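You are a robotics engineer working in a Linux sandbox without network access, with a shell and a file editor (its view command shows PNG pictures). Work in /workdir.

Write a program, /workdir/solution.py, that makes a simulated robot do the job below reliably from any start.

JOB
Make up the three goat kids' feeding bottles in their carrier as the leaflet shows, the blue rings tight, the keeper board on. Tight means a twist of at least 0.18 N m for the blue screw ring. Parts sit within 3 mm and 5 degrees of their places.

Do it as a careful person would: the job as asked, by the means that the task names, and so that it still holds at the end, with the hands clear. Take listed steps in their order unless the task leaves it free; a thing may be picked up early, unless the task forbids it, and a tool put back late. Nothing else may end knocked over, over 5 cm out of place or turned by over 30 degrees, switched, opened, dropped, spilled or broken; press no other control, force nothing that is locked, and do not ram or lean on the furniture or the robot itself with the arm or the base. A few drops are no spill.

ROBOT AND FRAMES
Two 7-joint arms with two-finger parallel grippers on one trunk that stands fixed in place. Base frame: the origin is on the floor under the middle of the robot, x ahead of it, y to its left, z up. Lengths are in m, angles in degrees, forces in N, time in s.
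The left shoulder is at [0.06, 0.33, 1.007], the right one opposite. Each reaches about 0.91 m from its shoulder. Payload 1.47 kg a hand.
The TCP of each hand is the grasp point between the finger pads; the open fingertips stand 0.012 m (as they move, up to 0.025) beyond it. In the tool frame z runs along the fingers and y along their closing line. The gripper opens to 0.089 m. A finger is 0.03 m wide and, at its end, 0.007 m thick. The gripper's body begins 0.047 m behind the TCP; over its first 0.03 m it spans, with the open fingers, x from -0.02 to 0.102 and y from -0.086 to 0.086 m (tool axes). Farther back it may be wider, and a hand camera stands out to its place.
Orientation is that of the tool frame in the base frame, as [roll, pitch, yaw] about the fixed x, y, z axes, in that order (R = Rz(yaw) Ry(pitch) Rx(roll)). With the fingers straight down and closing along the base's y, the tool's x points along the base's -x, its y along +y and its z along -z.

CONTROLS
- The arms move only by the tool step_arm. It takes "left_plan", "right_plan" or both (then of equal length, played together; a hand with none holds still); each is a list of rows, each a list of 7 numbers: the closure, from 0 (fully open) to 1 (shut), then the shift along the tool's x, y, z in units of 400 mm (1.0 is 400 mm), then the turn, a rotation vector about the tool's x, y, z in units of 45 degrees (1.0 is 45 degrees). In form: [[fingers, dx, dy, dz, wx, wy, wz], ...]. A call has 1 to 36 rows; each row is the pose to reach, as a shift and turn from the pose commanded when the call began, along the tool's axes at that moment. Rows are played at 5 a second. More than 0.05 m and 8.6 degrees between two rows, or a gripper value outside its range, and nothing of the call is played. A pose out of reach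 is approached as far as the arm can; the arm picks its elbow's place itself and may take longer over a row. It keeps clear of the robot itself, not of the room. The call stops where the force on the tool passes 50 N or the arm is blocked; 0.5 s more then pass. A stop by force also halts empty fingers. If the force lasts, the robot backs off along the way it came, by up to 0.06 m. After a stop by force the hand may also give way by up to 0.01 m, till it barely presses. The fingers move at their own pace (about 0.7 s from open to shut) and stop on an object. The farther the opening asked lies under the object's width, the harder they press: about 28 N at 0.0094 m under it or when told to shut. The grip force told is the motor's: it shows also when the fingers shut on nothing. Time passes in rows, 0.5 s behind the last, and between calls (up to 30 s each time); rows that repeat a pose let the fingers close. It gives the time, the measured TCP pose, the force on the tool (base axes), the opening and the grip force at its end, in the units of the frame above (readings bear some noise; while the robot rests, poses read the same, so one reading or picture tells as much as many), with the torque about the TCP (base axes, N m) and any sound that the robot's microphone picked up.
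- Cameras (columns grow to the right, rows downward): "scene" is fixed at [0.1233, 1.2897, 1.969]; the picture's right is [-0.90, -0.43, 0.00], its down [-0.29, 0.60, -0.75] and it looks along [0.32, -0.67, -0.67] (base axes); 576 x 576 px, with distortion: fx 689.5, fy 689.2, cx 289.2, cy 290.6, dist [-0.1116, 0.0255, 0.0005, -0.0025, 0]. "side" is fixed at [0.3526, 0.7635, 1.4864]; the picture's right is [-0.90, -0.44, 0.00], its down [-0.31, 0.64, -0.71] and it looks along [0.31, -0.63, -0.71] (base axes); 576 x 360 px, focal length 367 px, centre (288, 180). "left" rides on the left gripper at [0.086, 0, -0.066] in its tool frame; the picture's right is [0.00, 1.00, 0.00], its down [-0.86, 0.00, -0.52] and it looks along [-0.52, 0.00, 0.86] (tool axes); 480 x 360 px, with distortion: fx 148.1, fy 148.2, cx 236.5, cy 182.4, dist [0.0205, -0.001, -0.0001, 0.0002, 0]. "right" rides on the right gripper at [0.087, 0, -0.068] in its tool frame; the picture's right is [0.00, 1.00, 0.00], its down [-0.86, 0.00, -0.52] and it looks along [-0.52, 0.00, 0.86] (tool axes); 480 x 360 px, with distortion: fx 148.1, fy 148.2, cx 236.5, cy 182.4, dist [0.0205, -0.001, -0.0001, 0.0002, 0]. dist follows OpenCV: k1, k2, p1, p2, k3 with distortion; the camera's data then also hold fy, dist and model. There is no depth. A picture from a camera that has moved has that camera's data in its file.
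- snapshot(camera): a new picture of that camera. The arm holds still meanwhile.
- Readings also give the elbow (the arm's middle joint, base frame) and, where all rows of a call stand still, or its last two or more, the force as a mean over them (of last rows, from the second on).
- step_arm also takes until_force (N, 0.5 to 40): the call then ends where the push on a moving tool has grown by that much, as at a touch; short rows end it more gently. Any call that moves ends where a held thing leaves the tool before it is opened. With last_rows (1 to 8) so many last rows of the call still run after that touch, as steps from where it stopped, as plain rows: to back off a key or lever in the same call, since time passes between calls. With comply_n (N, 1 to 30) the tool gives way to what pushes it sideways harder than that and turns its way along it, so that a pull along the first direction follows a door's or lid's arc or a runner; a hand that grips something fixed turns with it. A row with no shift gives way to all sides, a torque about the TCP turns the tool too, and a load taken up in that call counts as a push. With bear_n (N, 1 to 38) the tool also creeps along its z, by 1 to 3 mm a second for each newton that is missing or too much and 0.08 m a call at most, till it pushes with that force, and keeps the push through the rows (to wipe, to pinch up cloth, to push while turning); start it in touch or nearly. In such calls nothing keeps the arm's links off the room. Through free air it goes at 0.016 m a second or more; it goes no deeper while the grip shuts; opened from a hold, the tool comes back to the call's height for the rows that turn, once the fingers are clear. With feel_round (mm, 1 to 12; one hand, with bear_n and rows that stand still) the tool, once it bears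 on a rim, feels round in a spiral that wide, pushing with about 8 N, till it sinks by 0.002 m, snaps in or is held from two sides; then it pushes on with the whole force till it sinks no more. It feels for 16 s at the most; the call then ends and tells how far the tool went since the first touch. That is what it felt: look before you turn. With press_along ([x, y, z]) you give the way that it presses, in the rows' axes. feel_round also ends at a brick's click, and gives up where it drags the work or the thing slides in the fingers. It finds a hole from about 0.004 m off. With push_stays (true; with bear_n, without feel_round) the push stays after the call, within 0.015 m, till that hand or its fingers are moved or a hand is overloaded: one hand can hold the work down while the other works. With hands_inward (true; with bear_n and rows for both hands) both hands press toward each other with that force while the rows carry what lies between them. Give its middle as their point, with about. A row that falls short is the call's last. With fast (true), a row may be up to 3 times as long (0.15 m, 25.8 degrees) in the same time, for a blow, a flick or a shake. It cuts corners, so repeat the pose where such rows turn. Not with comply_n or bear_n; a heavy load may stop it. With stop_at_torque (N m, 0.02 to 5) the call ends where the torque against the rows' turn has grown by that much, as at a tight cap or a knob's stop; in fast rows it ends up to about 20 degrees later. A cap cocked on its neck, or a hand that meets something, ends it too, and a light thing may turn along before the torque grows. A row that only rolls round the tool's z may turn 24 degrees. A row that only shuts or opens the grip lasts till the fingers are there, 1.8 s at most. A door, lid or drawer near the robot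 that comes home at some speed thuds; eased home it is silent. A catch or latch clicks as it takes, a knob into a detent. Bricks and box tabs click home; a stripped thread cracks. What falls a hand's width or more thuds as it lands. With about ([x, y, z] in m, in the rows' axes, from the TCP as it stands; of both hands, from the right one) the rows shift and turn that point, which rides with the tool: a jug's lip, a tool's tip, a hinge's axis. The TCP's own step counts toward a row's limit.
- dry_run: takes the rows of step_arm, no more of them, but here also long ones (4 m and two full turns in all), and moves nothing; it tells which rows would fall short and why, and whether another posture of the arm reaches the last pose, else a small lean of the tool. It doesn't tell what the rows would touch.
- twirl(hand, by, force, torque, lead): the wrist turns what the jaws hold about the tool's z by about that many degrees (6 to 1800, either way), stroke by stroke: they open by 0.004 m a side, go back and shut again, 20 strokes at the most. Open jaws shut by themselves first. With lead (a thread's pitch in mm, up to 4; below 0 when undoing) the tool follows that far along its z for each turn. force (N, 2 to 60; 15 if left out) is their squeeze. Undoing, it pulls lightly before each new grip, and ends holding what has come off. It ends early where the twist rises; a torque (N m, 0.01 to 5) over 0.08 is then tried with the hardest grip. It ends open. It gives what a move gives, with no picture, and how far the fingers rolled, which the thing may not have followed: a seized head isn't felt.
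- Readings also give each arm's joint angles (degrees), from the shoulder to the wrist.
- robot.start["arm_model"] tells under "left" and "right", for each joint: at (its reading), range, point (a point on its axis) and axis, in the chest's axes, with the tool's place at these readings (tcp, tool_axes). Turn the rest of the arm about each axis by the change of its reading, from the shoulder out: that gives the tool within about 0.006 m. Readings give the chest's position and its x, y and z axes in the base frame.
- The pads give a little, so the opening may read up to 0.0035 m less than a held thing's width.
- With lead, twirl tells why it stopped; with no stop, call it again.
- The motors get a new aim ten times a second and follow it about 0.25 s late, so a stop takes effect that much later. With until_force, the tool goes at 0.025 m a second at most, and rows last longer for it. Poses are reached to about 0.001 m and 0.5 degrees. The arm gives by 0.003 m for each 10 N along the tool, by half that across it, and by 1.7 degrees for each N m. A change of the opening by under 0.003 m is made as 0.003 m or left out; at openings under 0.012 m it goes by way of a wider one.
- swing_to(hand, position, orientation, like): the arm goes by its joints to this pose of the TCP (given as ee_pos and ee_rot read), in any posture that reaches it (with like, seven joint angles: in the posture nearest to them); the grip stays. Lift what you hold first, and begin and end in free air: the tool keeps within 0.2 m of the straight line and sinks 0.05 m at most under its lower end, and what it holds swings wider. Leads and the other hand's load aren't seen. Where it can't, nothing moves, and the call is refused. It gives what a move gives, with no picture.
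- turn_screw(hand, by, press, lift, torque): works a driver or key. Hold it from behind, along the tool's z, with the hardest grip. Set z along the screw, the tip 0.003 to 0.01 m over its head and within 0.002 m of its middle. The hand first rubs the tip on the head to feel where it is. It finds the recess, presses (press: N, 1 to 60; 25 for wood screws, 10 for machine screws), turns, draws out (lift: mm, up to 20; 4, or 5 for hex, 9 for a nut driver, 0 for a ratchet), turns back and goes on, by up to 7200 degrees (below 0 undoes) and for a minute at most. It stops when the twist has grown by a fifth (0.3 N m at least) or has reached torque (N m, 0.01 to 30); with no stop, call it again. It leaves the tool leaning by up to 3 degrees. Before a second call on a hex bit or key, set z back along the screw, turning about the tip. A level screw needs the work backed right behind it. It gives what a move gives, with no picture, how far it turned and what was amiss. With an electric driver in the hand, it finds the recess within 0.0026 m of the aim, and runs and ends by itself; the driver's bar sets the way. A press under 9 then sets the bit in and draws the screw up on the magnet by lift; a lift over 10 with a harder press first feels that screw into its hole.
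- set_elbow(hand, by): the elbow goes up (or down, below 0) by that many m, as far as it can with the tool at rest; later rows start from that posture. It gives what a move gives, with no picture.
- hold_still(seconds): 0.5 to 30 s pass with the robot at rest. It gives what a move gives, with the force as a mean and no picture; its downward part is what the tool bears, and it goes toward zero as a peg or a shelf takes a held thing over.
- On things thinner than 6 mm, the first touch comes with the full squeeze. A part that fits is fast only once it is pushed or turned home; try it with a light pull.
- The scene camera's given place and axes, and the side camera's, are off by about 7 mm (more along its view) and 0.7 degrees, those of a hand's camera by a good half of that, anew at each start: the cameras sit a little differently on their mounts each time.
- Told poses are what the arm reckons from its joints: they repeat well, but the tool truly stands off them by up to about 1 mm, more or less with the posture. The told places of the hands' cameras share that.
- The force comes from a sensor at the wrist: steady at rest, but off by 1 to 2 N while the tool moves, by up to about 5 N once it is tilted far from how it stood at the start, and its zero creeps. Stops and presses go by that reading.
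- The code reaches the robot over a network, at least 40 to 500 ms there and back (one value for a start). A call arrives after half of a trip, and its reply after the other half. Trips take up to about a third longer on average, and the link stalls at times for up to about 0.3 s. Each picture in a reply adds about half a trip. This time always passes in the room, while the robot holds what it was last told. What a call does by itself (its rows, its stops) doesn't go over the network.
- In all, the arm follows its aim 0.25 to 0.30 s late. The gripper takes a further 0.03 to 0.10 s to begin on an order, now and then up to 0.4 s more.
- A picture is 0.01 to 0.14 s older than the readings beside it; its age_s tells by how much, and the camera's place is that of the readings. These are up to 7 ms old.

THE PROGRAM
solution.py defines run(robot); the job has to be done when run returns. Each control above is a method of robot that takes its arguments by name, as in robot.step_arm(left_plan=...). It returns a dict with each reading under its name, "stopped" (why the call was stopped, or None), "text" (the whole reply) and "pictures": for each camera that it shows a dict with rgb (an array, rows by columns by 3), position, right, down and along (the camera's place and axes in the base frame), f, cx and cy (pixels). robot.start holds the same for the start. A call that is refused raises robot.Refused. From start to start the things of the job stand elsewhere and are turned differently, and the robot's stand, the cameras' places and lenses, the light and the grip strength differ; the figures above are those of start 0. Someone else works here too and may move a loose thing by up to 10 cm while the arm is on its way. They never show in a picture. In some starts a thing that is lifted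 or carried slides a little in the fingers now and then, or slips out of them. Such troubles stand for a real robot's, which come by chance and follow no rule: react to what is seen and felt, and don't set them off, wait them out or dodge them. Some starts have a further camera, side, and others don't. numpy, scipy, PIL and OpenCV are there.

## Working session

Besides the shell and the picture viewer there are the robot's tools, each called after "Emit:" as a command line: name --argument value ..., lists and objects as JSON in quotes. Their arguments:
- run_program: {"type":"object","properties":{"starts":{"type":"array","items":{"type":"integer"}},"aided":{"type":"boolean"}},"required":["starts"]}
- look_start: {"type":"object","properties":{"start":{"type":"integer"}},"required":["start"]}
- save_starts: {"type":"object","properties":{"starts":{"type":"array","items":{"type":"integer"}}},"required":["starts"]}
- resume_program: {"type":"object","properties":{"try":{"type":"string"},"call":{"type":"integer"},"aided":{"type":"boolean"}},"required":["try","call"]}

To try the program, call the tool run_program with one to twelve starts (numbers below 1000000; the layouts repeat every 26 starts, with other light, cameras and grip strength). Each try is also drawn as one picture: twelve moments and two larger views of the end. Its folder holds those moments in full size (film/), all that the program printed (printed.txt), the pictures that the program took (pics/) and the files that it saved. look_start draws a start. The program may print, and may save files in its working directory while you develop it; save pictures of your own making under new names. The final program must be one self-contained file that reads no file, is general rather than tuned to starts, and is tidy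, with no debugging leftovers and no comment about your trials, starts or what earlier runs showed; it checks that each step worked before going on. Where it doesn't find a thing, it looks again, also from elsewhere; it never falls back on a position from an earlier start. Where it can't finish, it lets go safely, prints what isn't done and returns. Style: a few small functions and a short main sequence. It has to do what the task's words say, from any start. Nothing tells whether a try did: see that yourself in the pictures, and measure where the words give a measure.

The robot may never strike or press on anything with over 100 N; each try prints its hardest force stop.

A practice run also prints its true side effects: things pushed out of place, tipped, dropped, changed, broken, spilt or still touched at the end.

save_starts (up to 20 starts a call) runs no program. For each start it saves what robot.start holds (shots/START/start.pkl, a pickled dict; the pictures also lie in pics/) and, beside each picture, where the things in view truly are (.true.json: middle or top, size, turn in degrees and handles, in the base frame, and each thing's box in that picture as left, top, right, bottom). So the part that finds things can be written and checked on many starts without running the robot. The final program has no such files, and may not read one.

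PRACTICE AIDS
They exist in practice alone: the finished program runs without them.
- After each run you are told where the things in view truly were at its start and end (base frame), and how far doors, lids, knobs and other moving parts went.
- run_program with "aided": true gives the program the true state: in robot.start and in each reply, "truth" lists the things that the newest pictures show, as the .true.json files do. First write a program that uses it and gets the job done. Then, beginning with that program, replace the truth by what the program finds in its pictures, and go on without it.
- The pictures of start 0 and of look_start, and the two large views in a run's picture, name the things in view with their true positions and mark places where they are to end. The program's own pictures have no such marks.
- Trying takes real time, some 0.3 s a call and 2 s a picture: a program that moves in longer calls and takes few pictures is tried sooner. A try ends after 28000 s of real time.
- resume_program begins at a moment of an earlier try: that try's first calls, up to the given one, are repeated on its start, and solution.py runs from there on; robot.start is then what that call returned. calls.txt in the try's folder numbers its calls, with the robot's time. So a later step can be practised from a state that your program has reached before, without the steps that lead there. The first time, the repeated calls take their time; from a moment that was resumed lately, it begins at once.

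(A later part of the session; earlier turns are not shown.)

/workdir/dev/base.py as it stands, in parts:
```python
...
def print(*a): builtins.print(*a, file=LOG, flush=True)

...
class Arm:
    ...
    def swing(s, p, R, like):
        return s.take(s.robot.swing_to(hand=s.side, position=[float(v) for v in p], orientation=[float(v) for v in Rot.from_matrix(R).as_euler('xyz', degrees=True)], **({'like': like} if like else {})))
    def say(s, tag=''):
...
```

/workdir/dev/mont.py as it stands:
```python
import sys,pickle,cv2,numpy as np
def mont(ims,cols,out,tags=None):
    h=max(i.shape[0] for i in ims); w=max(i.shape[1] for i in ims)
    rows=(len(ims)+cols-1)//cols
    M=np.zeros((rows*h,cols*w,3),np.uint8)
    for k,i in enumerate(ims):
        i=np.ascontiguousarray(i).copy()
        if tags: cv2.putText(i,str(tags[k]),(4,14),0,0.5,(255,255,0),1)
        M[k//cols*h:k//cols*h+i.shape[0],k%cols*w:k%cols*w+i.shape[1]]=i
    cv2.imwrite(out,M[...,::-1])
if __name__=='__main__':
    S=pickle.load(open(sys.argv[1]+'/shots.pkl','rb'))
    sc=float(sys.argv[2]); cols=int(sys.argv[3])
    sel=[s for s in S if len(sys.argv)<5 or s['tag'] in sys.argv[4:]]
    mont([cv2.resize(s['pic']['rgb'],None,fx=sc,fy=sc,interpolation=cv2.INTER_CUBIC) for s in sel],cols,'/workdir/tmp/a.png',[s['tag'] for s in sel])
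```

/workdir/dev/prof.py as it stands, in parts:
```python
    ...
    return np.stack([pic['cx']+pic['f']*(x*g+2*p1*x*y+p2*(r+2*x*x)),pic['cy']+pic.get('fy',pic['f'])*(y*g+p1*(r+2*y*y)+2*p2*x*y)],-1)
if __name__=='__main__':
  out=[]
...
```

View /workdir/tmp/a.png

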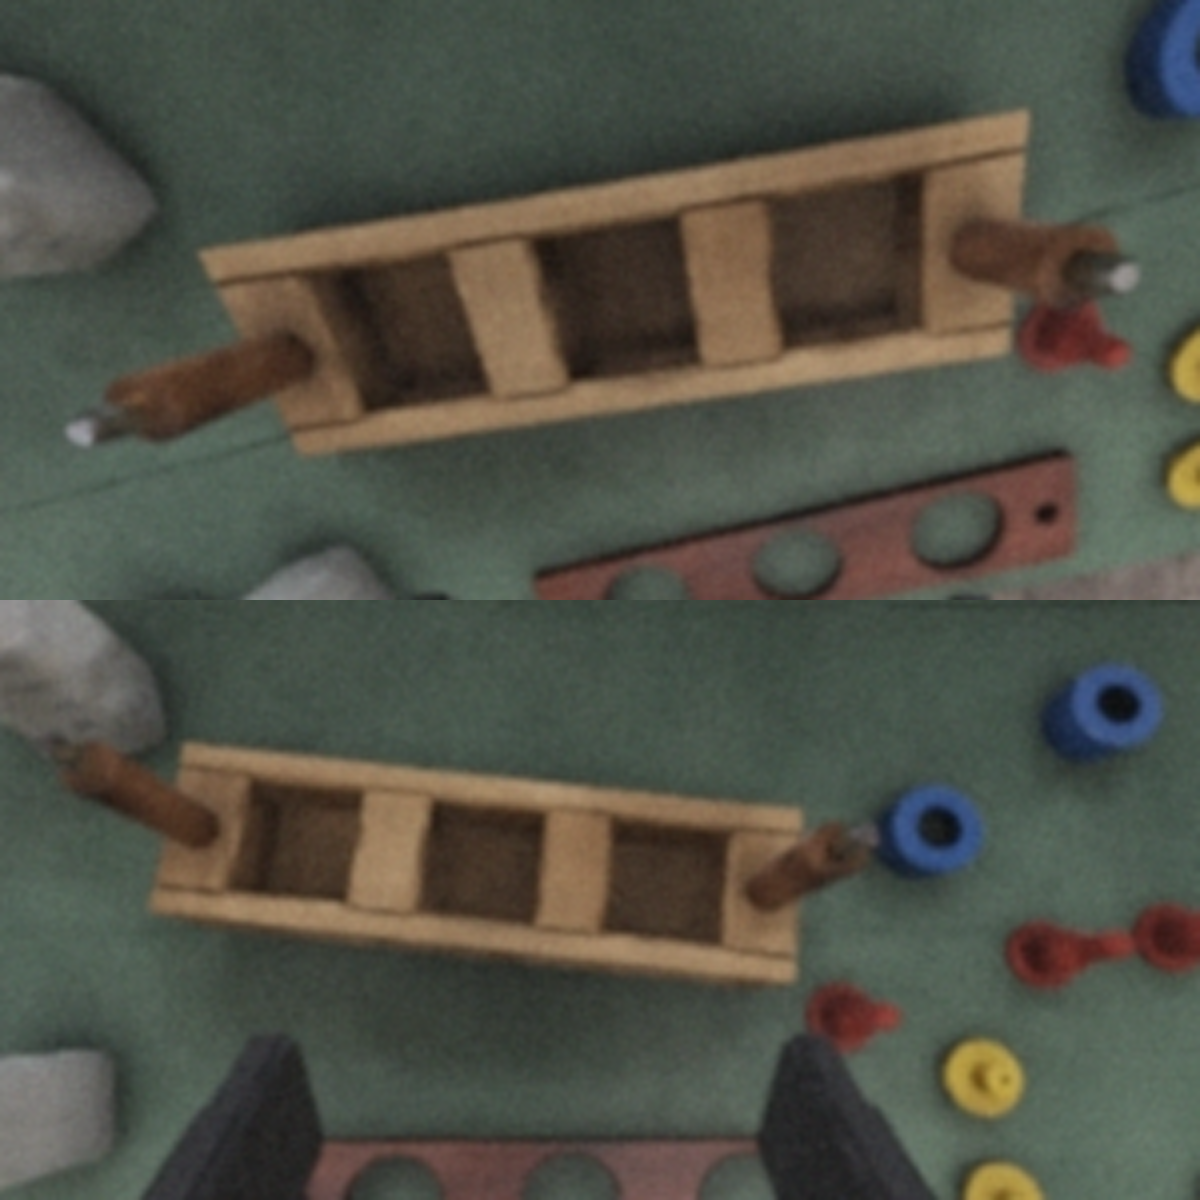

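```bash
cd /workdir && mkdir -p src && cat > src/a_head.py <<'E'
"""Make up three feeding bottles in their carrier: bottles, valves, teats, rings, keeper board.

Things are found by colour in the hand cameras and measured by fitting their outlines to edges.
The left arm assembles; the right arm passes it whatever it cannot take itself.
"""
import cv2
import numpy as np
from scipy.spatial.transform import Rotation

UP = np.array([0.0, 0.0, 1.0])
TABLE = 0.74
E
cat > src/b_shapes.py <<'E'


# ---------------------------------------------------------------- shapes

def disc(radius, z, x=0.0):
    a = np.linspace(0, 2 * np.pi, 32, endpoint=False)
    return np.column_stack([x + radius * np.cos(a), radius * np.sin(a), np.full(32, z)])


def slab(half_x, half_y, z, x=0.0, corner=0.0002):
    """A rectangle with rounded corners."""
    a = np.radians([q + d for q in (0, 90, 180, 270) for d in (0.01, 30, 60, 89.99)])
    xs = np.sign(np.cos(a)) * (half_x - corner) + corner * np.cos(a)
    ys = np.sign(np.sin(a)) * (half_y - corner) + corner * np.sin(a)
    return np.column_stack([x + xs, ys, np.full(16, z)])


PITCH, POSTS = 0.0835, 0.128
POCKETS = (-PITCH, 0.0, PITCH)
# Convex pieces of each kind, as stacks of outlines over the middle of its foot.
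SOLIDS = {
    'bottle': [[slab(.026, .026, .003, corner=.008), slab(.026, .026, .087, corner=.008), disc(.0176, .099)],
               [disc(.0176, .099), disc(.0176, .118)]],
    'valve': [[disc(.0144, .001), disc(.0144, .008)], [disc(.0175, .008), disc(.0175, .0103)],
              [disc(.007, .0103), disc(.007, .023)]],
    'teat': [[disc(.0175, 0), disc(.0175, .003)], [disc(.011, .003), disc(.011, .017), disc(.0064, .029)],
             [disc(.006, .029), disc(.006, .043), disc(.003, .0475)]],
    'ring': [[disc(.022, 0), disc(.022, .022)]],
    'board': [[slab(.142, .0295, 0), slab(.142, .0295, .012)]],
    'carrier': [[slab(.142, .039, 0), slab(.142, .039, .048)]]
    + [[disc(.0095, .048, x), disc(.0095, .116, x)] for x in (-POSTS, POSTS)]}
# Openings that show the background, and hollows that show dark.
HOLES = {'ring': [[disc(.012, .020), disc(.012, .022)]],
         'board': [[disc(.0245, 0, x), disc(.0245, .012, x)] for x in POCKETS]}
HOLLOWS = {'bottle': [disc(.015, .118)],
           'carrier': [slab(.0275, .0275, .047, x) for x in POCKETS]}
# The mix of red, green and blue in which each kind stands out from its surroundings.
CHANNEL = {'bottle': (.5, 0, .5), 'valve': (.5, .5, -1), 'teat': (1, -1, 0), 'ring': (-.3, -.7, 1),
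           'board': (1, -1, 0), 'carrier': (1, -1, 0), 'light': (.33, .33, .33)}


class Thing:
    """A part, with the middle of its foot and its axes in the base frame."""

    def __init__(self, kind, p, yaw=0.0):
        self.kind, self.p, self.R = kind, np.array(p, float), turn_about(UP, yaw)

    @property
    def yaw(self):
        return heading_of(self.R)

    def at(self, points):
        return self.p + np.asarray(points) @ self.R.T


def turn_about(axis, degrees):
    return Rotation.from_rotvec(axis * degrees, degrees=True).as_matrix()


def heading_of(R):
    return np.degrees(np.arctan2(R[1, 0], R[0, 0]))


def fingertip(opening):
    """How far the fingertips stand beyond the TCP."""
    return 0.055 * np.sqrt(1 - (0.64 - (0.089 - opening) / 0.11) ** 2) - 0.0302
E
cat > src/c_view.py <<'E'


# ---------------------------------------------------------------- pictures

class View:
    """A picture of a hand camera. mount is the camera's shift and turn on its bracket."""

    def __init__(self, picture, mount, p, R, opening):
        self.picture, self.mount, self.p, self.R, self.opening = picture, mount, p, R, opening
        self.rgb = cv2.GaussianBlur(picture['rgb'].astype(np.float32), (0, 0), 0.7)
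        self.told_axes = np.array([picture['right'], picture['down'], picture['along']])
        red, green, blue = self.rgb.transpose(2, 0, 1)
        cloth = self.rgb[(green > 1.15 * red) & (green > 1.03 * blue) & (green > 30)]
        self.table_colour = np.median(cloth, 0) if len(cloth) > 500 else np.array([80., 110., 92.])
        self.channels = {}

    def channel(self, name):
        if name not in self.channels:
            self.channels[name] = self.rgb @ np.float32(CHANNEL[name]) / np.float32(self.table_colour[1])
        return self.channels[name]

    @property
    def eye(self):
        return self.picture['position'] + self.mount[:3] @ self.told_axes

    def project(self, points):
        pic = self.picture
        d = (points - self.eye) @ (self.told_axes.T @ Rotation.from_rotvec(self.mount[3:]).as_matrix())
        x, y = (np.clip(d[..., k] / np.maximum(d[..., 2], 1e-3), -2.5, 2.5) for k in (0, 1))
        k1, k2, p1, p2, k3 = pic['dist']
        r = x * x + y * y
        grow = 1 + r * (k1 + r * (k2 + r * k3))
        return np.stack([pic['cx'] + pic['f'] * (x * grow + 2 * p1 * x * y + p2 * (r + 2 * x * x)),
                         pic['cy'] + pic['fy'] * (y * grow + 2 * p2 * x * y + p1 * (r + 2 * y * y))], -1)

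    def hull(self, points):
        """The points that make up the outline of a convex piece, and their pixels."""
        pixels = self.project(points).astype(np.float32)
        order = cv2.convexHull(pixels, returnPoints=False)[:, 0]
        return points[order], pixels[order]

    def paint(self, image, points, value):
        cv2.fillConvexPoly(image, np.int32(self.hull(points)[1] * 16), value, shift=4)

    def cover(self, things):
        """For each pixel, the height of the tallest known thing in it; the gripper counts as infinite."""
        image = np.zeros(self.rgb.shape[:2], np.float32)
        pieces = [t.at(np.vstack(s)) for t in things for s in SOLIDS[t.kind]]
        for points in sorted(pieces, key=lambda s: s[:, 2].max()):
            self.paint(image, points, float(points[:, 2].max()))
        inner, tip = self.opening / 2, fingertip(self.opening)
        for side in (-1, 1):
            pad = [(x, side * (inner + y), tip + z) for x in (-.015, .015)
                   for y, z in ((0, 0), (.007, 0), (.014, -.008), (0, -.045), (.014, -.045))]
            link = [(x, side * y, z) for x in (-.016, .018) for y, z in (
                (inner + .004, tip - .03), (inner + .024, tip - .03), (.01, -.06), (inner + .06, -.06))]
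            for piece in (pad, link):
                self.paint(image, self.p + np.array(piece) @ self.R.T, 9.0)
        image[285:] = 9.0
        return cv2.dilate(image, np.ones((3, 3)))


def sample(image, pixels, outside=0.0):
    u, v = np.float32(np.moveaxis(np.atleast_3d(pixels.T).T if pixels.ndim == 2 else pixels, -1, 0))
    return cv2.remap(image, u, v, cv2.INTER_LINEAR, borderValue=outside).reshape(pixels.shape[:-1])


def trace(view, points):
    """Places about 2 pixels apart on a convex piece's outline, with their outward normals."""
    corners, pixels = view.hull(points)
    steps = np.roll(pixels, -1, 0) - pixels
    lengths = np.hypot(*steps.T) + 1e-6
    run = np.concatenate([[0], np.cumsum(lengths)])
    along = np.arange(0, run[-1], max(2.0, run[-1] / 300))
    k = np.searchsorted(run, along, 'right') - 1
    share = ((along - run[k]) / lengths[k])[:, None]
    places = corners[k] + share * (np.roll(corners, -1, 0) - corners)[k]
    return places, np.column_stack([steps[k, 1], -steps[k, 0]]) / lengths[k, None]


def outlines(view, thing, cover):
    """The thing's visible edges as (places, normals toward the dimmer side, channel)."""
    solids = [thing.at(np.vstack(s)) for s in SOLIDS[thing.kind]]
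    body = np.zeros_like(cover)
    for points in solids:
        view.paint(body, points, 1.0)
    found = []
    for points in solids:
        places, normals = trace(view, points)
        keep = sample(body, view.project(places) + 2 * normals) < 0.5
        found.append((places[keep], normals[keep], thing.kind))
    for rims in HOLES.get(thing.kind, []):
        for rim, other in (rims, rims[::-1]):
            places, normals = trace(view, thing.at(rim))
            through = view.hull(thing.at(other))[1]
            keep = [cv2.pointPolygonTest(through, tuple(px), False) > 0 for px in view.project(places)]
            found.append((places[keep], -normals[keep], thing.kind))
    for rim in HOLLOWS.get(thing.kind, []):
        places, normals = trace(view, thing.at(rim))
        found.append((places, -normals, 'light'))
    for places, normals, channel in found:
        if len(places):
            keep = sample(cover, view.project(places), 9.0) < places[:, 2] + 0.002
            if keep.any():
                yield places[keep], normals[keep], channel


def edge_offsets(view, places, normals, channel, reach):
    """How far along each normal the picture's nearest strong edge lies (NaN for none)."""
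    steps = np.arange(-reach - 1, reach + 1.1, 0.5)
    profile = sample(view.channel(channel), view.project(places)[:, None] + normals[:, None] * steps[:, None], np.nan)
    drop = np.nan_to_num(profile[:, :-2] - profile[:, 2:])
    before, here, after = drop[:, :-2], drop[:, 1:-1], drop[:, 2:]
    steps = steps[2:-2]
    peaks = np.where((here >= before) & (here > after) & (here > 0.04), here, 0)
    best = np.arange(len(places)), np.argmax(peaks / (1 + (steps / reach) ** 2), 1)
    shift = 0.25 * (after - before)[best] / np.maximum((2 * here - before - after)[best], 1e-6)
    return np.where(peaks[best] > 0, steps[best[1]] + shift, np.nan)


def edge_equations(view, thing, cover, reach):
    """Edge offsets, and how they depend on the thing's pose and on the camera's mount."""
    rows = [np.zeros((0, 13))]
    for places, normals, channel in outlines(view, thing, cover):
        slopes = view.project(places + 1e-4 * np.eye(3)[:, None]) - view.project(places)
        g = (slopes * normals).sum(-1).T / 1e-4
        rows.append(np.column_stack([
            edge_offsets(view, places, normals, channel, reach), g, np.cross(places - thing.p, g),
            -g @ view.told_axes.T, -np.cross(places - view.eye, g) @ view.told_axes.T]))
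    return np.vstack(rows)


STANDING = (.05, .05, 1e-5, 1e-5, 1e-5, .5)


def fit(things, views, others=(), freedom=STANDING, mount=False, reaches=(6, 4, 3, 2, 2, 2)):
    """Move the things (and the camera's mount) until their outlines lie on edges.

    Sets each thing's support: the share of its visible outline that met an edge."""
    size = 6 * len(things) + 6
    spread = np.concatenate([np.tile(freedom, len(things)), np.repeat([.004, .007] if mount else [1e-6] * 2, 3)])
    moved = np.zeros(size)
    for reach in reaches:
        normal, right = np.diag(spread ** -2.0), -moved / spread ** 2
        for k, thing in enumerate(things):
            rest = [t for t in (*things, *others) if t is not thing]
            rows = np.vstack([edge_equations(v, thing, v.cover(rest), reach) for v in views])
            thing.seen = len(rows)
            rows = rows[np.isfinite(rows[:, 0])]
            thing.support = (abs(rows[:, 0]) < 1).sum() / max(thing.seen, 20)
            weighted = rows[:, 1:].T / (1 + (3 * rows[:, 0] / reach) ** 2)
            index = np.r_[6 * k:6 * k + 6, size - 6:size]
            normal[np.ix_(index, index)] += weighted @ rows[:, 1:]
            right[index] += weighted @ rows[:, 0]
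        step = np.linalg.solve(normal, right)
        moved += step
        for thing, change in zip(things, step.reshape(-1, 6)):
            thing.p, thing.R = thing.p + change[:3], Rotation.from_rotvec(change[3:]).as_matrix() @ thing.R
        if mount:
            views[0].mount += step[-6:]
E
cat > dev/vlib.py <<'E'
import pickle, sys, time, glob
sys.path.insert(0,'/workdir/dev')
from mont import mont
exec(''.join(open(f).read() for f in sorted(glob.glob('/workdir/src/[a-d]_*.py'))))
KIND={'carrier':'carrier','feeding':'bottle','valve':'valve','teat':'teat','ring':'ring','keeper':'board'}
HALF={'carrier':.0675,'bottle':.059,'valve':.0114,'teat':.024,'ring':.011,'board':.006}
def kind_of(t): return next(v for k,v in KIND.items() if k in t['name'])
def from_truth(t):
    k=kind_of(t); T=Thing(k,np.subtract(t['centre'],[0,0,HALF[k]]),t['yaw']); T.tilt0=t['tilt']
    if abs(T.p[2]-TABLE)<.0012: T.p[2]=TABLE
    T.p0=T.p.copy(); T.yaw0=t['yaw']; return T
def load(run): return pickle.load(open(f'/workdir/runs/{run}/shots.pkl','rb'))
def view(s,mount): return View(s['pic'],mount,s['p'],s['R'],s['opening'])
def draw(v,things,others=(),k=3,box=None,cover=True):
    im=cv2.resize(v.picture['rgb'],None,fx=k,fy=k,interpolation=cv2.INTER_CUBIC)
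    if cover:
        c=cv2.resize((v.cover([])>8).astype(np.uint8),None,fx=k,fy=k,interpolation=cv2.INTER_NEAREST)
        im[(cv2.dilate(c,np.ones((3,3)))-c)>0]=(255,0,255)
    for t in things:
        for places,normals,ch in outlines(v,t,v.cover([u for u in (*things,*others) if u is not t])):
            o=edge_offsets(v,places,normals,ch,2); px=v.project(places)
            for p,d in zip(px,o):
                cv2.circle(im,tuple(np.int32((p+.5)*k-.5)),1,(0,255,0) if abs(d)<1 else (255,255,0) if np.isfinite(d) else (255,0,0),-1)
    if box is not None: x,y,w,h=box; im=im[max(0,y*k):(y+h)*k,max(0,x*k):(x+w)*k]
    return im
np.set_printoptions(suppress=True,linewidth=160)
E
cat > /tmp/t1.py <<'E'
exec(open('/workdir/dev/vlib.py').read())
S=load('013_start10'); mount=np.zeros(6)
cal=[s for s in S if s['tag']=='cal' and s['cam']=='left']
V=[view(s,mount) for s in cal]
T={}
for s in cal:
    for t in s['truth']: T[(t['name'],round(t['centre'][0],2),round(t['centre'][1],2))]=from_truth(t)
T=list(T.values()); print(len(T))
t0=time.time(); fit(T,V,mount=True,reaches=(8,6,4,3,2,2,2)); print(time.time()-t0, mount[:3]*1000, np.degrees(mount[3:]))
for t in T: print(t.kind,((t.p-t.p0)*1000).round(1),round(t.yaw-t.yaw0,1),round(t.support,2),t.seen)
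mont([draw(V[2],T),draw(V[4],T)],1,'tmp/a.png')
E
python3 /tmp/t1.py
```

```text
Traceback (most recent call last):
  File "/tmp/t1.py", line 7, in <module>
    for t in s['truth']: T[(t['name'],round(t['centre'][0],2),round(t['centre'][1],2))]=from_truth(t)
                                                                                        ~~~~~~~~~~^^^
  File "<string>", line 9, in from_truth
  File "<string>", line 7, in kind_of
StopIteration
```

```bash
cd /workdir && python3 - <<'E'
import pickle
S=pickle.load(open('/workdir/runs/013_start10/shots.pkl','rb'))
d={t['name']:t for s in S for t in s['truth']}
for k,v in d.items(): print(v)
E
sed -i "s/for t in s\['truth'\]: T\[/for t in parts(s): T[/" /tmp/t1.py
cat >> dev/vlib.py <<'E'
def parts(s): return [t for t in s['truth'] if any(k in t['name'] for k in KIND) and 'leaflet' not in t['name']]
E
python3 /tmp/t1.py
```

```text
{'name': 'wooden bottle carrier', 'centre': [0.711, 0.188, 0.807], 'size': [0.284, 0.078, 0.135], 'yaw': -96.0, 'tilt': 0, 'foot_top_z': [0.74, 0.875]}
{'name': 'square feeding bottle', 'centre': [0.701, 0.105, 0.814], 'size': [0.052, 0.052, 0.118], 'yaw': -96.0, 'tilt': 0, 'foot_top_z': [0.755, 0.873]}
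{'name': 'yellow flow valve', 'centre': [0.553, -0.173, 0.751], 'size': [0.035, 0.035, 0.023], 'yaw': -110.0, 'tilt': 0, 'foot_top_z': [0.74, 0.763]}
{'name': 'red rubber teat', 'centre': [0.683, -0.163, 0.764], 'size': [0.035, 0.035, 0.048], 'yaw': -62.0, 'tilt': 0, 'foot_top_z': [0.74, 0.788]}
{'name': 'dark keeper board', 'centre': [0.712, 0.188, 0.862], 'size': [0.284, 0.059, 0.012], 'yaw': -96.0, 'tilt': 0, 'foot_top_z': [0.856, 0.868]}
{'name': 'blue screw ring', 'centre': [0.76, -0.242, 0.751], 'size': [0.044, 0.044, 0.022], 'yaw': 28.0, 'tilt': 0, 'foot_top_z': [0.74, 0.762]}
{'name': 'bottle leaflet', 'centre': [1.063, 0.133, 0.873], 'size': [0.42, 0.193, 0.265], 'yaw': -104.0, 'tilt': 0, 'foot_top_z': [0.74, 1.005]}
14
1.987673282623291 [ 1.7413811   0.27316325 -2.78980693] [-0.36201112  0.12395293  0.0361541 ]
carrier [ 1.2 -0.6  0. ] -0.6 0.77 2076
bottle [ 1.3 -1.3 -0. ] 0.9 0.88 460
valve [-0.6  0.   0. ] -1.9 0.83 139
teat [-0.4 -0.9 -0. ] 6.2 0.97 165
bottle [ 1.  -0.2  0. ] 1.1 0.88 322
valve [-0.4  0.2 -0. ] -14.9 0.85 197
teat [-0.4 -0.3  0. ] -3.6 0.94 220
bottle [ 1.  -1.1 -0. ] -0.5 0.86 457
valve [-0.2 -1.2 -0. ] -6.5 0.65 140
teat [-0.5 -1.3  0. ] -3.0 0.95 152
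board [-0.8 -0.3  0. ] -0.0 0.88 1250
ring [-0.7  0.  -0. ] -0.1 0.79 265
ring [-1.5  0.7 -0. ] 16.7 0.82 162
ring [ 0.1  0.3 -0. ] -17.6 0.94 67
```

View /workdir/tmp/a.png

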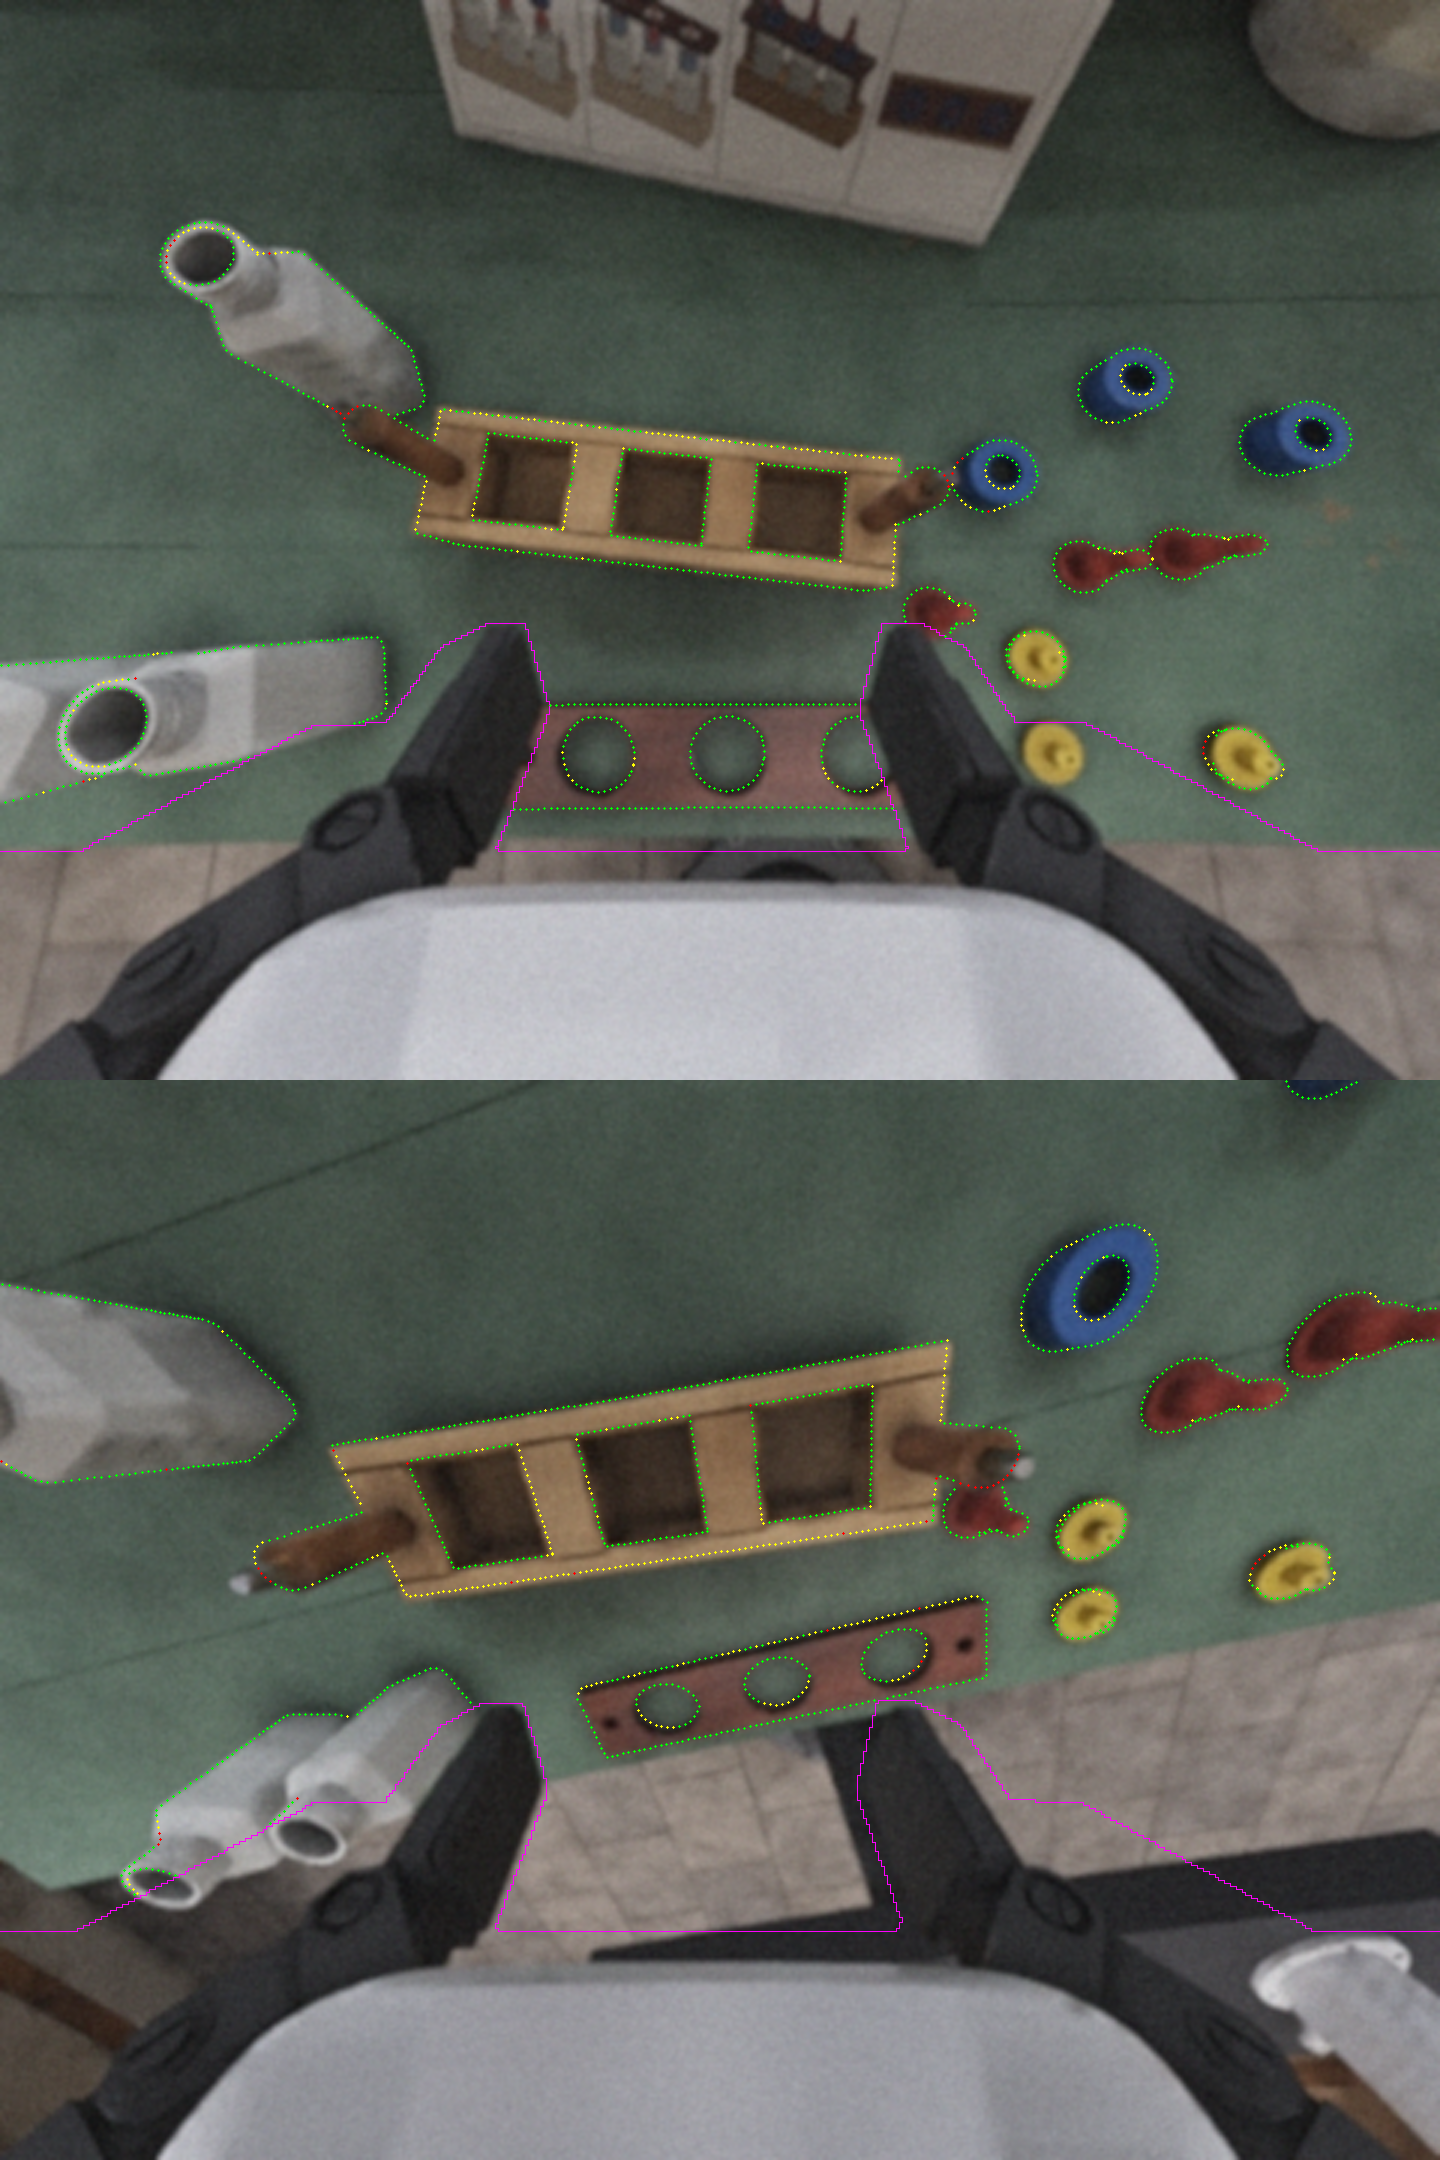

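```bash
cd /workdir && python3 - <<'E'
import re
s=open('src/b_shapes.py').read()
a=s.index("# Openings that show"); b=s.index("class Thing")
s=s[:a]+'''# Rims of the openings in their tops.
OPENINGS = {'bottle': [disc(.014, .118)], 'ring': [disc(.0115, .022)],
            'board': [disc(.0245, .012, x) for x in POCKETS],
            'carrier': [slab(.0275, .0275, .05, x) for x in POCKETS]}
# The mix of red, green and blue (the table's counting as 1 each) in which each kind stands out.
CHANNEL = {'bottle': (0, 0, 1), 'valve': (.5, .5, -1), 'teat': (1, -1, 0), 'ring': (-.5, -.5, 1),
           'board': (1, -1, 0), 'carrier': (1, 0, -1)}


'''+s[b:]
s=s.replace("[[slab(.142, .0295, 0), slab(.142, .0295, .012)]]","[[slab(.142, .0295, .012)]]").replace("[disc(.0144, .001), disc(.0144, .008)], ","").replace(".048)]]",".051)]]").replace(".048, x)",".051, x)")
open('src/b_shapes.py','w').write(s)
s=open('src/c_view.py').read()
s=s.replace("self.rgb @ np.float32(CHANNEL[name]) / np.float32(self.table_colour[1])","self.rgb @ np.float32(CHANNEL[name] / self.table_colour)")
a=s.index("def outlines"); b=s.index("def edge_offsets")
s=s[:a]+'''def outlines(view, thing, cover):
    """Places on the thing's visible edges, and the normals that point off it."""
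    solids = [thing.at(np.vstack(s)) for s in SOLIDS[thing.kind]]
    body = np.zeros_like(cover)
    for points in solids:
        view.paint(body, points, 1.0)
    places, normals = map(np.vstack, zip(*(trace(view, points) for points in solids)))
    outer = sample(body, view.project(places) + 2 * normals) < 0.5
    places, normals = places[outer], normals[outer]
    for rim in OPENINGS.get(thing.kind, []):
        more, outward = trace(view, thing.at(rim))
        places, normals = np.vstack([places, more]), np.vstack([normals, -outward])
    visible = sample(cover, view.project(places), 9.0) < places[:, 2] + 0.002
    return places[visible], normals[visible]


'''+s[b:]
a=s.index("def edge_equations"); b=s.index("STANDING =")
s=s[:a]+'''def edge_equations(view, thing, cover, reach):
    """Edge offsets, and how they depend on the thing's pose and on the camera's mount."""
    places, normals = outlines(view, thing, cover)
    if not len(places):
        return np.zeros((0, 13))
    slopes = view.project(places + 1e-4 * np.eye(3)[:, None]) - view.project(places)
    g = (slopes * normals).sum(-1).T / 1e-4
    return np.column_stack([edge_offsets(view, places, normals, thing.kind, reach), g, np.cross(places - thing.p, g),
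                            -g @ view.told_axes.T, -np.cross(places - view.eye, g) @ view.told_axes.T])


'''+s[b:]
a=s.index("def sample"); b=s.index("def trace")
s=s[:a]+'''def sample(image, pixels, outside=0.0):
    if not pixels.size:
        return np.zeros(pixels.shape[:-1])
    grid = np.float32(pixels).reshape(len(pixels), -1, 2)
    return cv2.remap(image, grid, None, cv2.INTER_LINEAR, borderValue=outside).reshape(pixels.shape[:-1])


'''+s[b:]
s=s.replace("here > 0.04","here > 0.05")
s=s.replace("((0, 0), (.007, 0), (.014, -.008), (0, -.045), (.014, -.045))","((0, 0), (.007, 0), (.0085, -.008), (0, -.045), (.0085, -.045))")
s=s.replace("""for x in (-.016, .018) for y, z in (
                (inner + .004, tip - .03), (inner + .024, tip - .03), (.01, -.06), (inner + .06, -.06))]""","""for x in (-.016, .016) for y, z in (
                (inner + .004, tip - .036), (inner + .017, tip - .036), (.02, -.06), (.3 * inner + .055, -.06))]""")
s=s.replace("image[285:]","image[288:]")
open('src/c_view.py','w').write(s)
s=open('dev/vlib.py').read()
s=s.replace("""        for places,normals,ch in outlines(v,t,v.cover([u for u in (*things,*others) if u is not t])):
            o=edge_offsets(v,places,normals,ch,2)""","""        places,normals=outlines(v,t,v.cover([u for u in (*things,*others) if u is not t]))
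        if len(places):
            o=edge_offsets(v,places,normals,t.kind,2)""")
open('dev/vlib.py','w').write(s)
E
cat > dev/shape.py <<'E'
exec(open('/workdir/dev/vlib.py').read())
from scipy.optimize import least_squares
P0=dict(bh=26,bc=8,bz0=3,bzs=87,bzn=99,brs=17.6,brn=17.6,bm=14, vr=17.5,vz0=8,vz1=10.3,vs=7,vt=23, tr=17.5,tz=3,tb=11,tzb=17,tn=6.4,tzn=29,tn2=6,tt=47.5,
 rr=22,rz0=0,rh=11.5,rhz=22, kx=142,ky=29.5,kz=12,kr=24.5,kp=83.5, cx=142,cy=39,cz0=0,cz=51,px=27.5,py=27.5,pz=50,pp=83.5,pr=9.5,pt=116,po=128,
 b_bottle=0,b_valve=0,b_teat=0,b_ring=0,b_board=0,b_carrier=0)
def build(P):
    p=type('o',(),{k:v/1000 for k,v in P.items()})
    S={'bottle':[[slab(p.bh,p.bh,p.bz0,corner=p.bc),slab(p.bh,p.bh,p.bzs,corner=p.bc),disc(p.brs,p.bzn)],[disc(p.brn,p.bzn),disc(p.brn,.118)]],
    'valve':[[disc(p.vr,p.vz0),disc(p.vr,p.vz1)],[disc(p.vs,p.vz1),disc(p.vs,p.vt)]],
    'teat':[[disc(p.tr,0),disc(p.tr,p.tz)],[disc(p.tb,p.tz),disc(p.tb,p.tzb),disc(p.tn,p.tzn)],[disc(p.tn2,p.tzn),disc(p.tn2,p.tt-.0045),disc(.003,p.tt)]],
    'ring':[[disc(p.rr,p.rz0),disc(p.rr,.022)]],'board':[[slab(p.kx,p.ky,p.kz)]],
    'carrier':[[slab(p.cx,p.cy,p.cz0),slab(p.cx,p.cy,p.cz)]]+[[disc(p.pr,p.cz,x),disc(p.pr,p.pt,x)] for x in (-p.po,p.po)]}
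    O={'bottle':[disc(p.bm,.118)],'ring':[disc(p.rh,p.rhz)],'board':[disc(p.kr,p.kz,x) for x in (-p.kp,0,p.kp)],'carrier':[slab(p.px,p.py,p.pz,x) for x in (-p.pp,0,p.pp)]}
    return S,O
def sd(px,hull):
    e=np.roll(hull,-1,0)-hull; L=np.hypot(*e.T)+1e-9; n=np.stack([e[:,1],-e[:,0]],1)/L[:,None]
    return ((px[:,None]-hull)*n).sum(-1)[:,L>1e-3].max(1)
def dists(v,t,px,S,O):
    out=[]
    for sign,pts in [(1,np.vstack(s)) for s in S[t.kind]]+[(-1,o) for o in O.get(t.kind,[])]:
        w=t.at(pts); out.append(sign*sd(px,v.project(v.hull(w)[0])))
    return np.array(out)
def fit_mount(items,mount):
    for reach in (8,5,3,2,2):
        rows=np.vstack([edge_equations(v,t,v.cover([u for u in T if u is not t]),reach) for v,T in items for t in T if t.kind in('ring','valve','teat','bottle')]); rows=rows[np.isfinite(rows[:,0])]
        W=rows[:,7:].T/(1+(3*rows[:,0]/reach)**2); mount+=np.linalg.solve(W@rows[:,7:],W@rows[:,0])
if __name__=='__main__':
  S_,O_=build(P0); SOLIDS.update(S_); OPENINGS.update(O_)
  data=[]; M={}
  for st in (1,3,10,13,15,19,22,24):
    S=load(f'013_start{st}')
    for cam in ('left','right'):
        mount=np.zeros(6); sel=[s for s in S if s['cam']==cam and s['tag']=='cal']
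        if cam=='left':
            sel+=[s for s in S if s['tag'] in('feeding','feeding_around')][:2]
            if st not in (3,22): sel+=[s for s in S if s['tag'] in('valve_around','teat_around','ring_around','keeper_around')]
        items=[(view(s,mount),[from_truth(t) for t in parts(s) if t['tilt']==0 and t['foot_top_z'][0]<.741]) for s in sel]
        fit_mount(items,mount); M[st,cam]=mount; print(st,cam,(mount[:3]*1000).round(1),np.degrees(mount[3:]).round(2),flush=True)
        for v,T in items:
            for t in T:
                if t.kind in('carrier','board','bottle'): fit([t],[v],[u for u in T if u is not t],freedom=(1e-5,)*5+(.01,),reaches=(3,2))
                pl,n=outlines(v,t,v.cover([u for u in T if u is not t]))
                if len(pl)<20: continue
                o=edge_offsets(v,pl,n,t.kind,3); ok=np.isfinite(o); px=(v.project(pl)+n*o[:,None])[ok]
                if len(px)<10: continue
                idx=abs(dists(v,t,v.project(pl)[ok],S_,O_)).argmin(0); v2=v
                data.append((v,t,px,idx))
        for v,T in items: v.rgb=None; v.channels={}; v.picture={k:x for k,x in v.picture.items() if k!='rgb'}
  pickle.dump(M,open('/workdir/tmp/mounts.pkl','wb'))
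  for kind,pre in (('bottle','b'),('valve','v'),('teat','t'),('ring','r'),('board','k'),('carrier','cp')):
    keys=[k for k in P0 if k[0] in pre and not k.startswith('b_')]+['b_'+kind]; D=[d for d in data if d[1].kind==kind][::2]
    def res(x):
        P={**P0,**dict(zip(keys,x))}; S,O=build(P)
        return np.concatenate([dists(v,t,px,S,O)[idx,np.arange(len(idx))]-P['b_'+kind] for v,t,px,idx in D])
    x0=np.array([P0[k] for k in keys],float); r=least_squares(lambda x:res(x-100),x0+100,loss='cauchy',f_scale=.5,diff_step=1e-3,max_nfev=6)
    print(kind,{k:round(float(v-100),2) for k,v in zip(keys,r.x)},'mad',np.median(abs(res(x0))).round(3),np.median(abs(r.fun)).round(3),flush=True)
E
time python3 dev/shape.py
```

```text
1 left [-3.6  2.4  0.8] [-0.26 -0.33  0.04]
1 right [ 2.5 -1.5  5.9] [-0.13 -0.02 -0.03]
3 left [-0.6  0.8 -1.2] [-0.23  0.45  0.36]
3 right [ 3.7  1.8 -7.8] [-0.02 -0.09 -0.22]
10 left [ 0.8  2.  -3. ] [-0.12  0.16 -0.08]
10 right [-2.5  2.5 -4.4] [-0.24 -0.2  -0.05]
13 left [-1.6  4.6  1.3] [0.03 0.39 0.18]
13 right [ 1.   3.7 -6.4] [-0.02  0.45 -0.08]
15 left [0.9 0.8 5.1] [0.01 0.17 0.31]Traceback (most recent call last):
  File "/workdir/dev/shape.py", line 46, in <module>
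    idx=abs(dists(v,t,v.project(pl)[ok],S_,O_)).argmin(0); v2=v
            ~~~~~^^^^^^^^^^^^^^^^^^^^^^^^^^^^^
  File "/workdir/dev/shape.py", line 21, in dists
    w=t.at(pts); out.append(sign*sd(px,v.project(v.hull(w)[0])))
                                 ~~^^^^^^^^^^^^^^^^^^^^^^^^^^^^
  File "/workdir/dev/shape.py", line 17, in sd
    return ((px[:,None]-hull)*n).sum(-1)[:,L>1e-3].max(1)
           ~~~~~~~~~~~~~~~~~~~~~~~~~~~~~~~~~~~~~~~~~~~^^^
    return umr_maximum(a, axis, None, out, keepdims, initial, where)
ValueError: zero-size array to reduction operation maximum which has no identity

real	0m15.750s
user	0m15.601s
sys	0m0.284s
```

```bash
cd /workdir && sed -i 's/\[:,L>1e-3\].max(1)/[:,L>1e-3].max(1,initial=-99)/' dev/shape.py && time python3 dev/shape.py | tail -14
```

```text
15 left [0.9 0.8 5.1] [0.01 0.17 0.31]
15 right [-0.3  2.5 -0.8] [ 0.66  0.32 -0.2 ]
19 left [-0.8  2.4 -3.9] [ 0.27  0.27 -0.23]
19 right [0.9 2.2 3. ] [ 0.26 -0.28  0.22]
22 left [ 4.   0.3 -0.4] [ 0.5  -0.19  0.07]
22 right [4.4 1.7 3. ] [-0.04 -0.18  0.07]
24 left [ 2.4 -1.8 -4.9] [ 0.27 -0.08 -0.09]
24 right [-3.4  1.5 -4.8] [0.14 0.05 0.12]
bottle {'bh': 25.77, 'bc': 8.32, 'bz0': 3.99, 'bzs': 87.36, 'bzn': 97.04, 'brs': 21.71, 'brn': 17.62, 'bm': 14.91, 'b_bottle': 0.24} mad 0.334 0.289
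valve {'vr': 17.39, 'vz0': 8.36, 'vz1': 10.19, 'vs': 9.75, 'vt': 19.17, 'b_valve': 0.07} mad 0.304 0.279
teat {'tr': 16.91, 'tz': 4.7, 'tb': 11.07, 'tzb': 17.93, 'tn': 6.87, 'tzn': 29.64, 'tn2': 6.14, 'tt': 47.69, 'b_teat': 0.04} mad 0.423 0.361
ring {'rr': 21.36, 'rz0': -0.14, 'rh': 11.27, 'rhz': 21.87, 'b_ring': 0.06} mad 0.452 0.348
board {'kx': 142.2, 'ky': 29.35, 'kz': 10.81, 'kr': 24.13, 'kp': 83.93, 'b_board': 0.24} mad 0.372 0.27
carrier {'cx': 141.76, 'cy': 38.78, 'cz0': 2.71, 'cz': 52.23, 'px': 26.64, 'py': 26.83, 'pz': 49.54, 'pp': 83.77, 'pr': 9.58, 'pt': 116.44, 'po': 127.85, 'b_carrier': 0.08} mad 0.527 0.33
real	0m39.339s
user	0m41.336s
sys	0m0.243s
```

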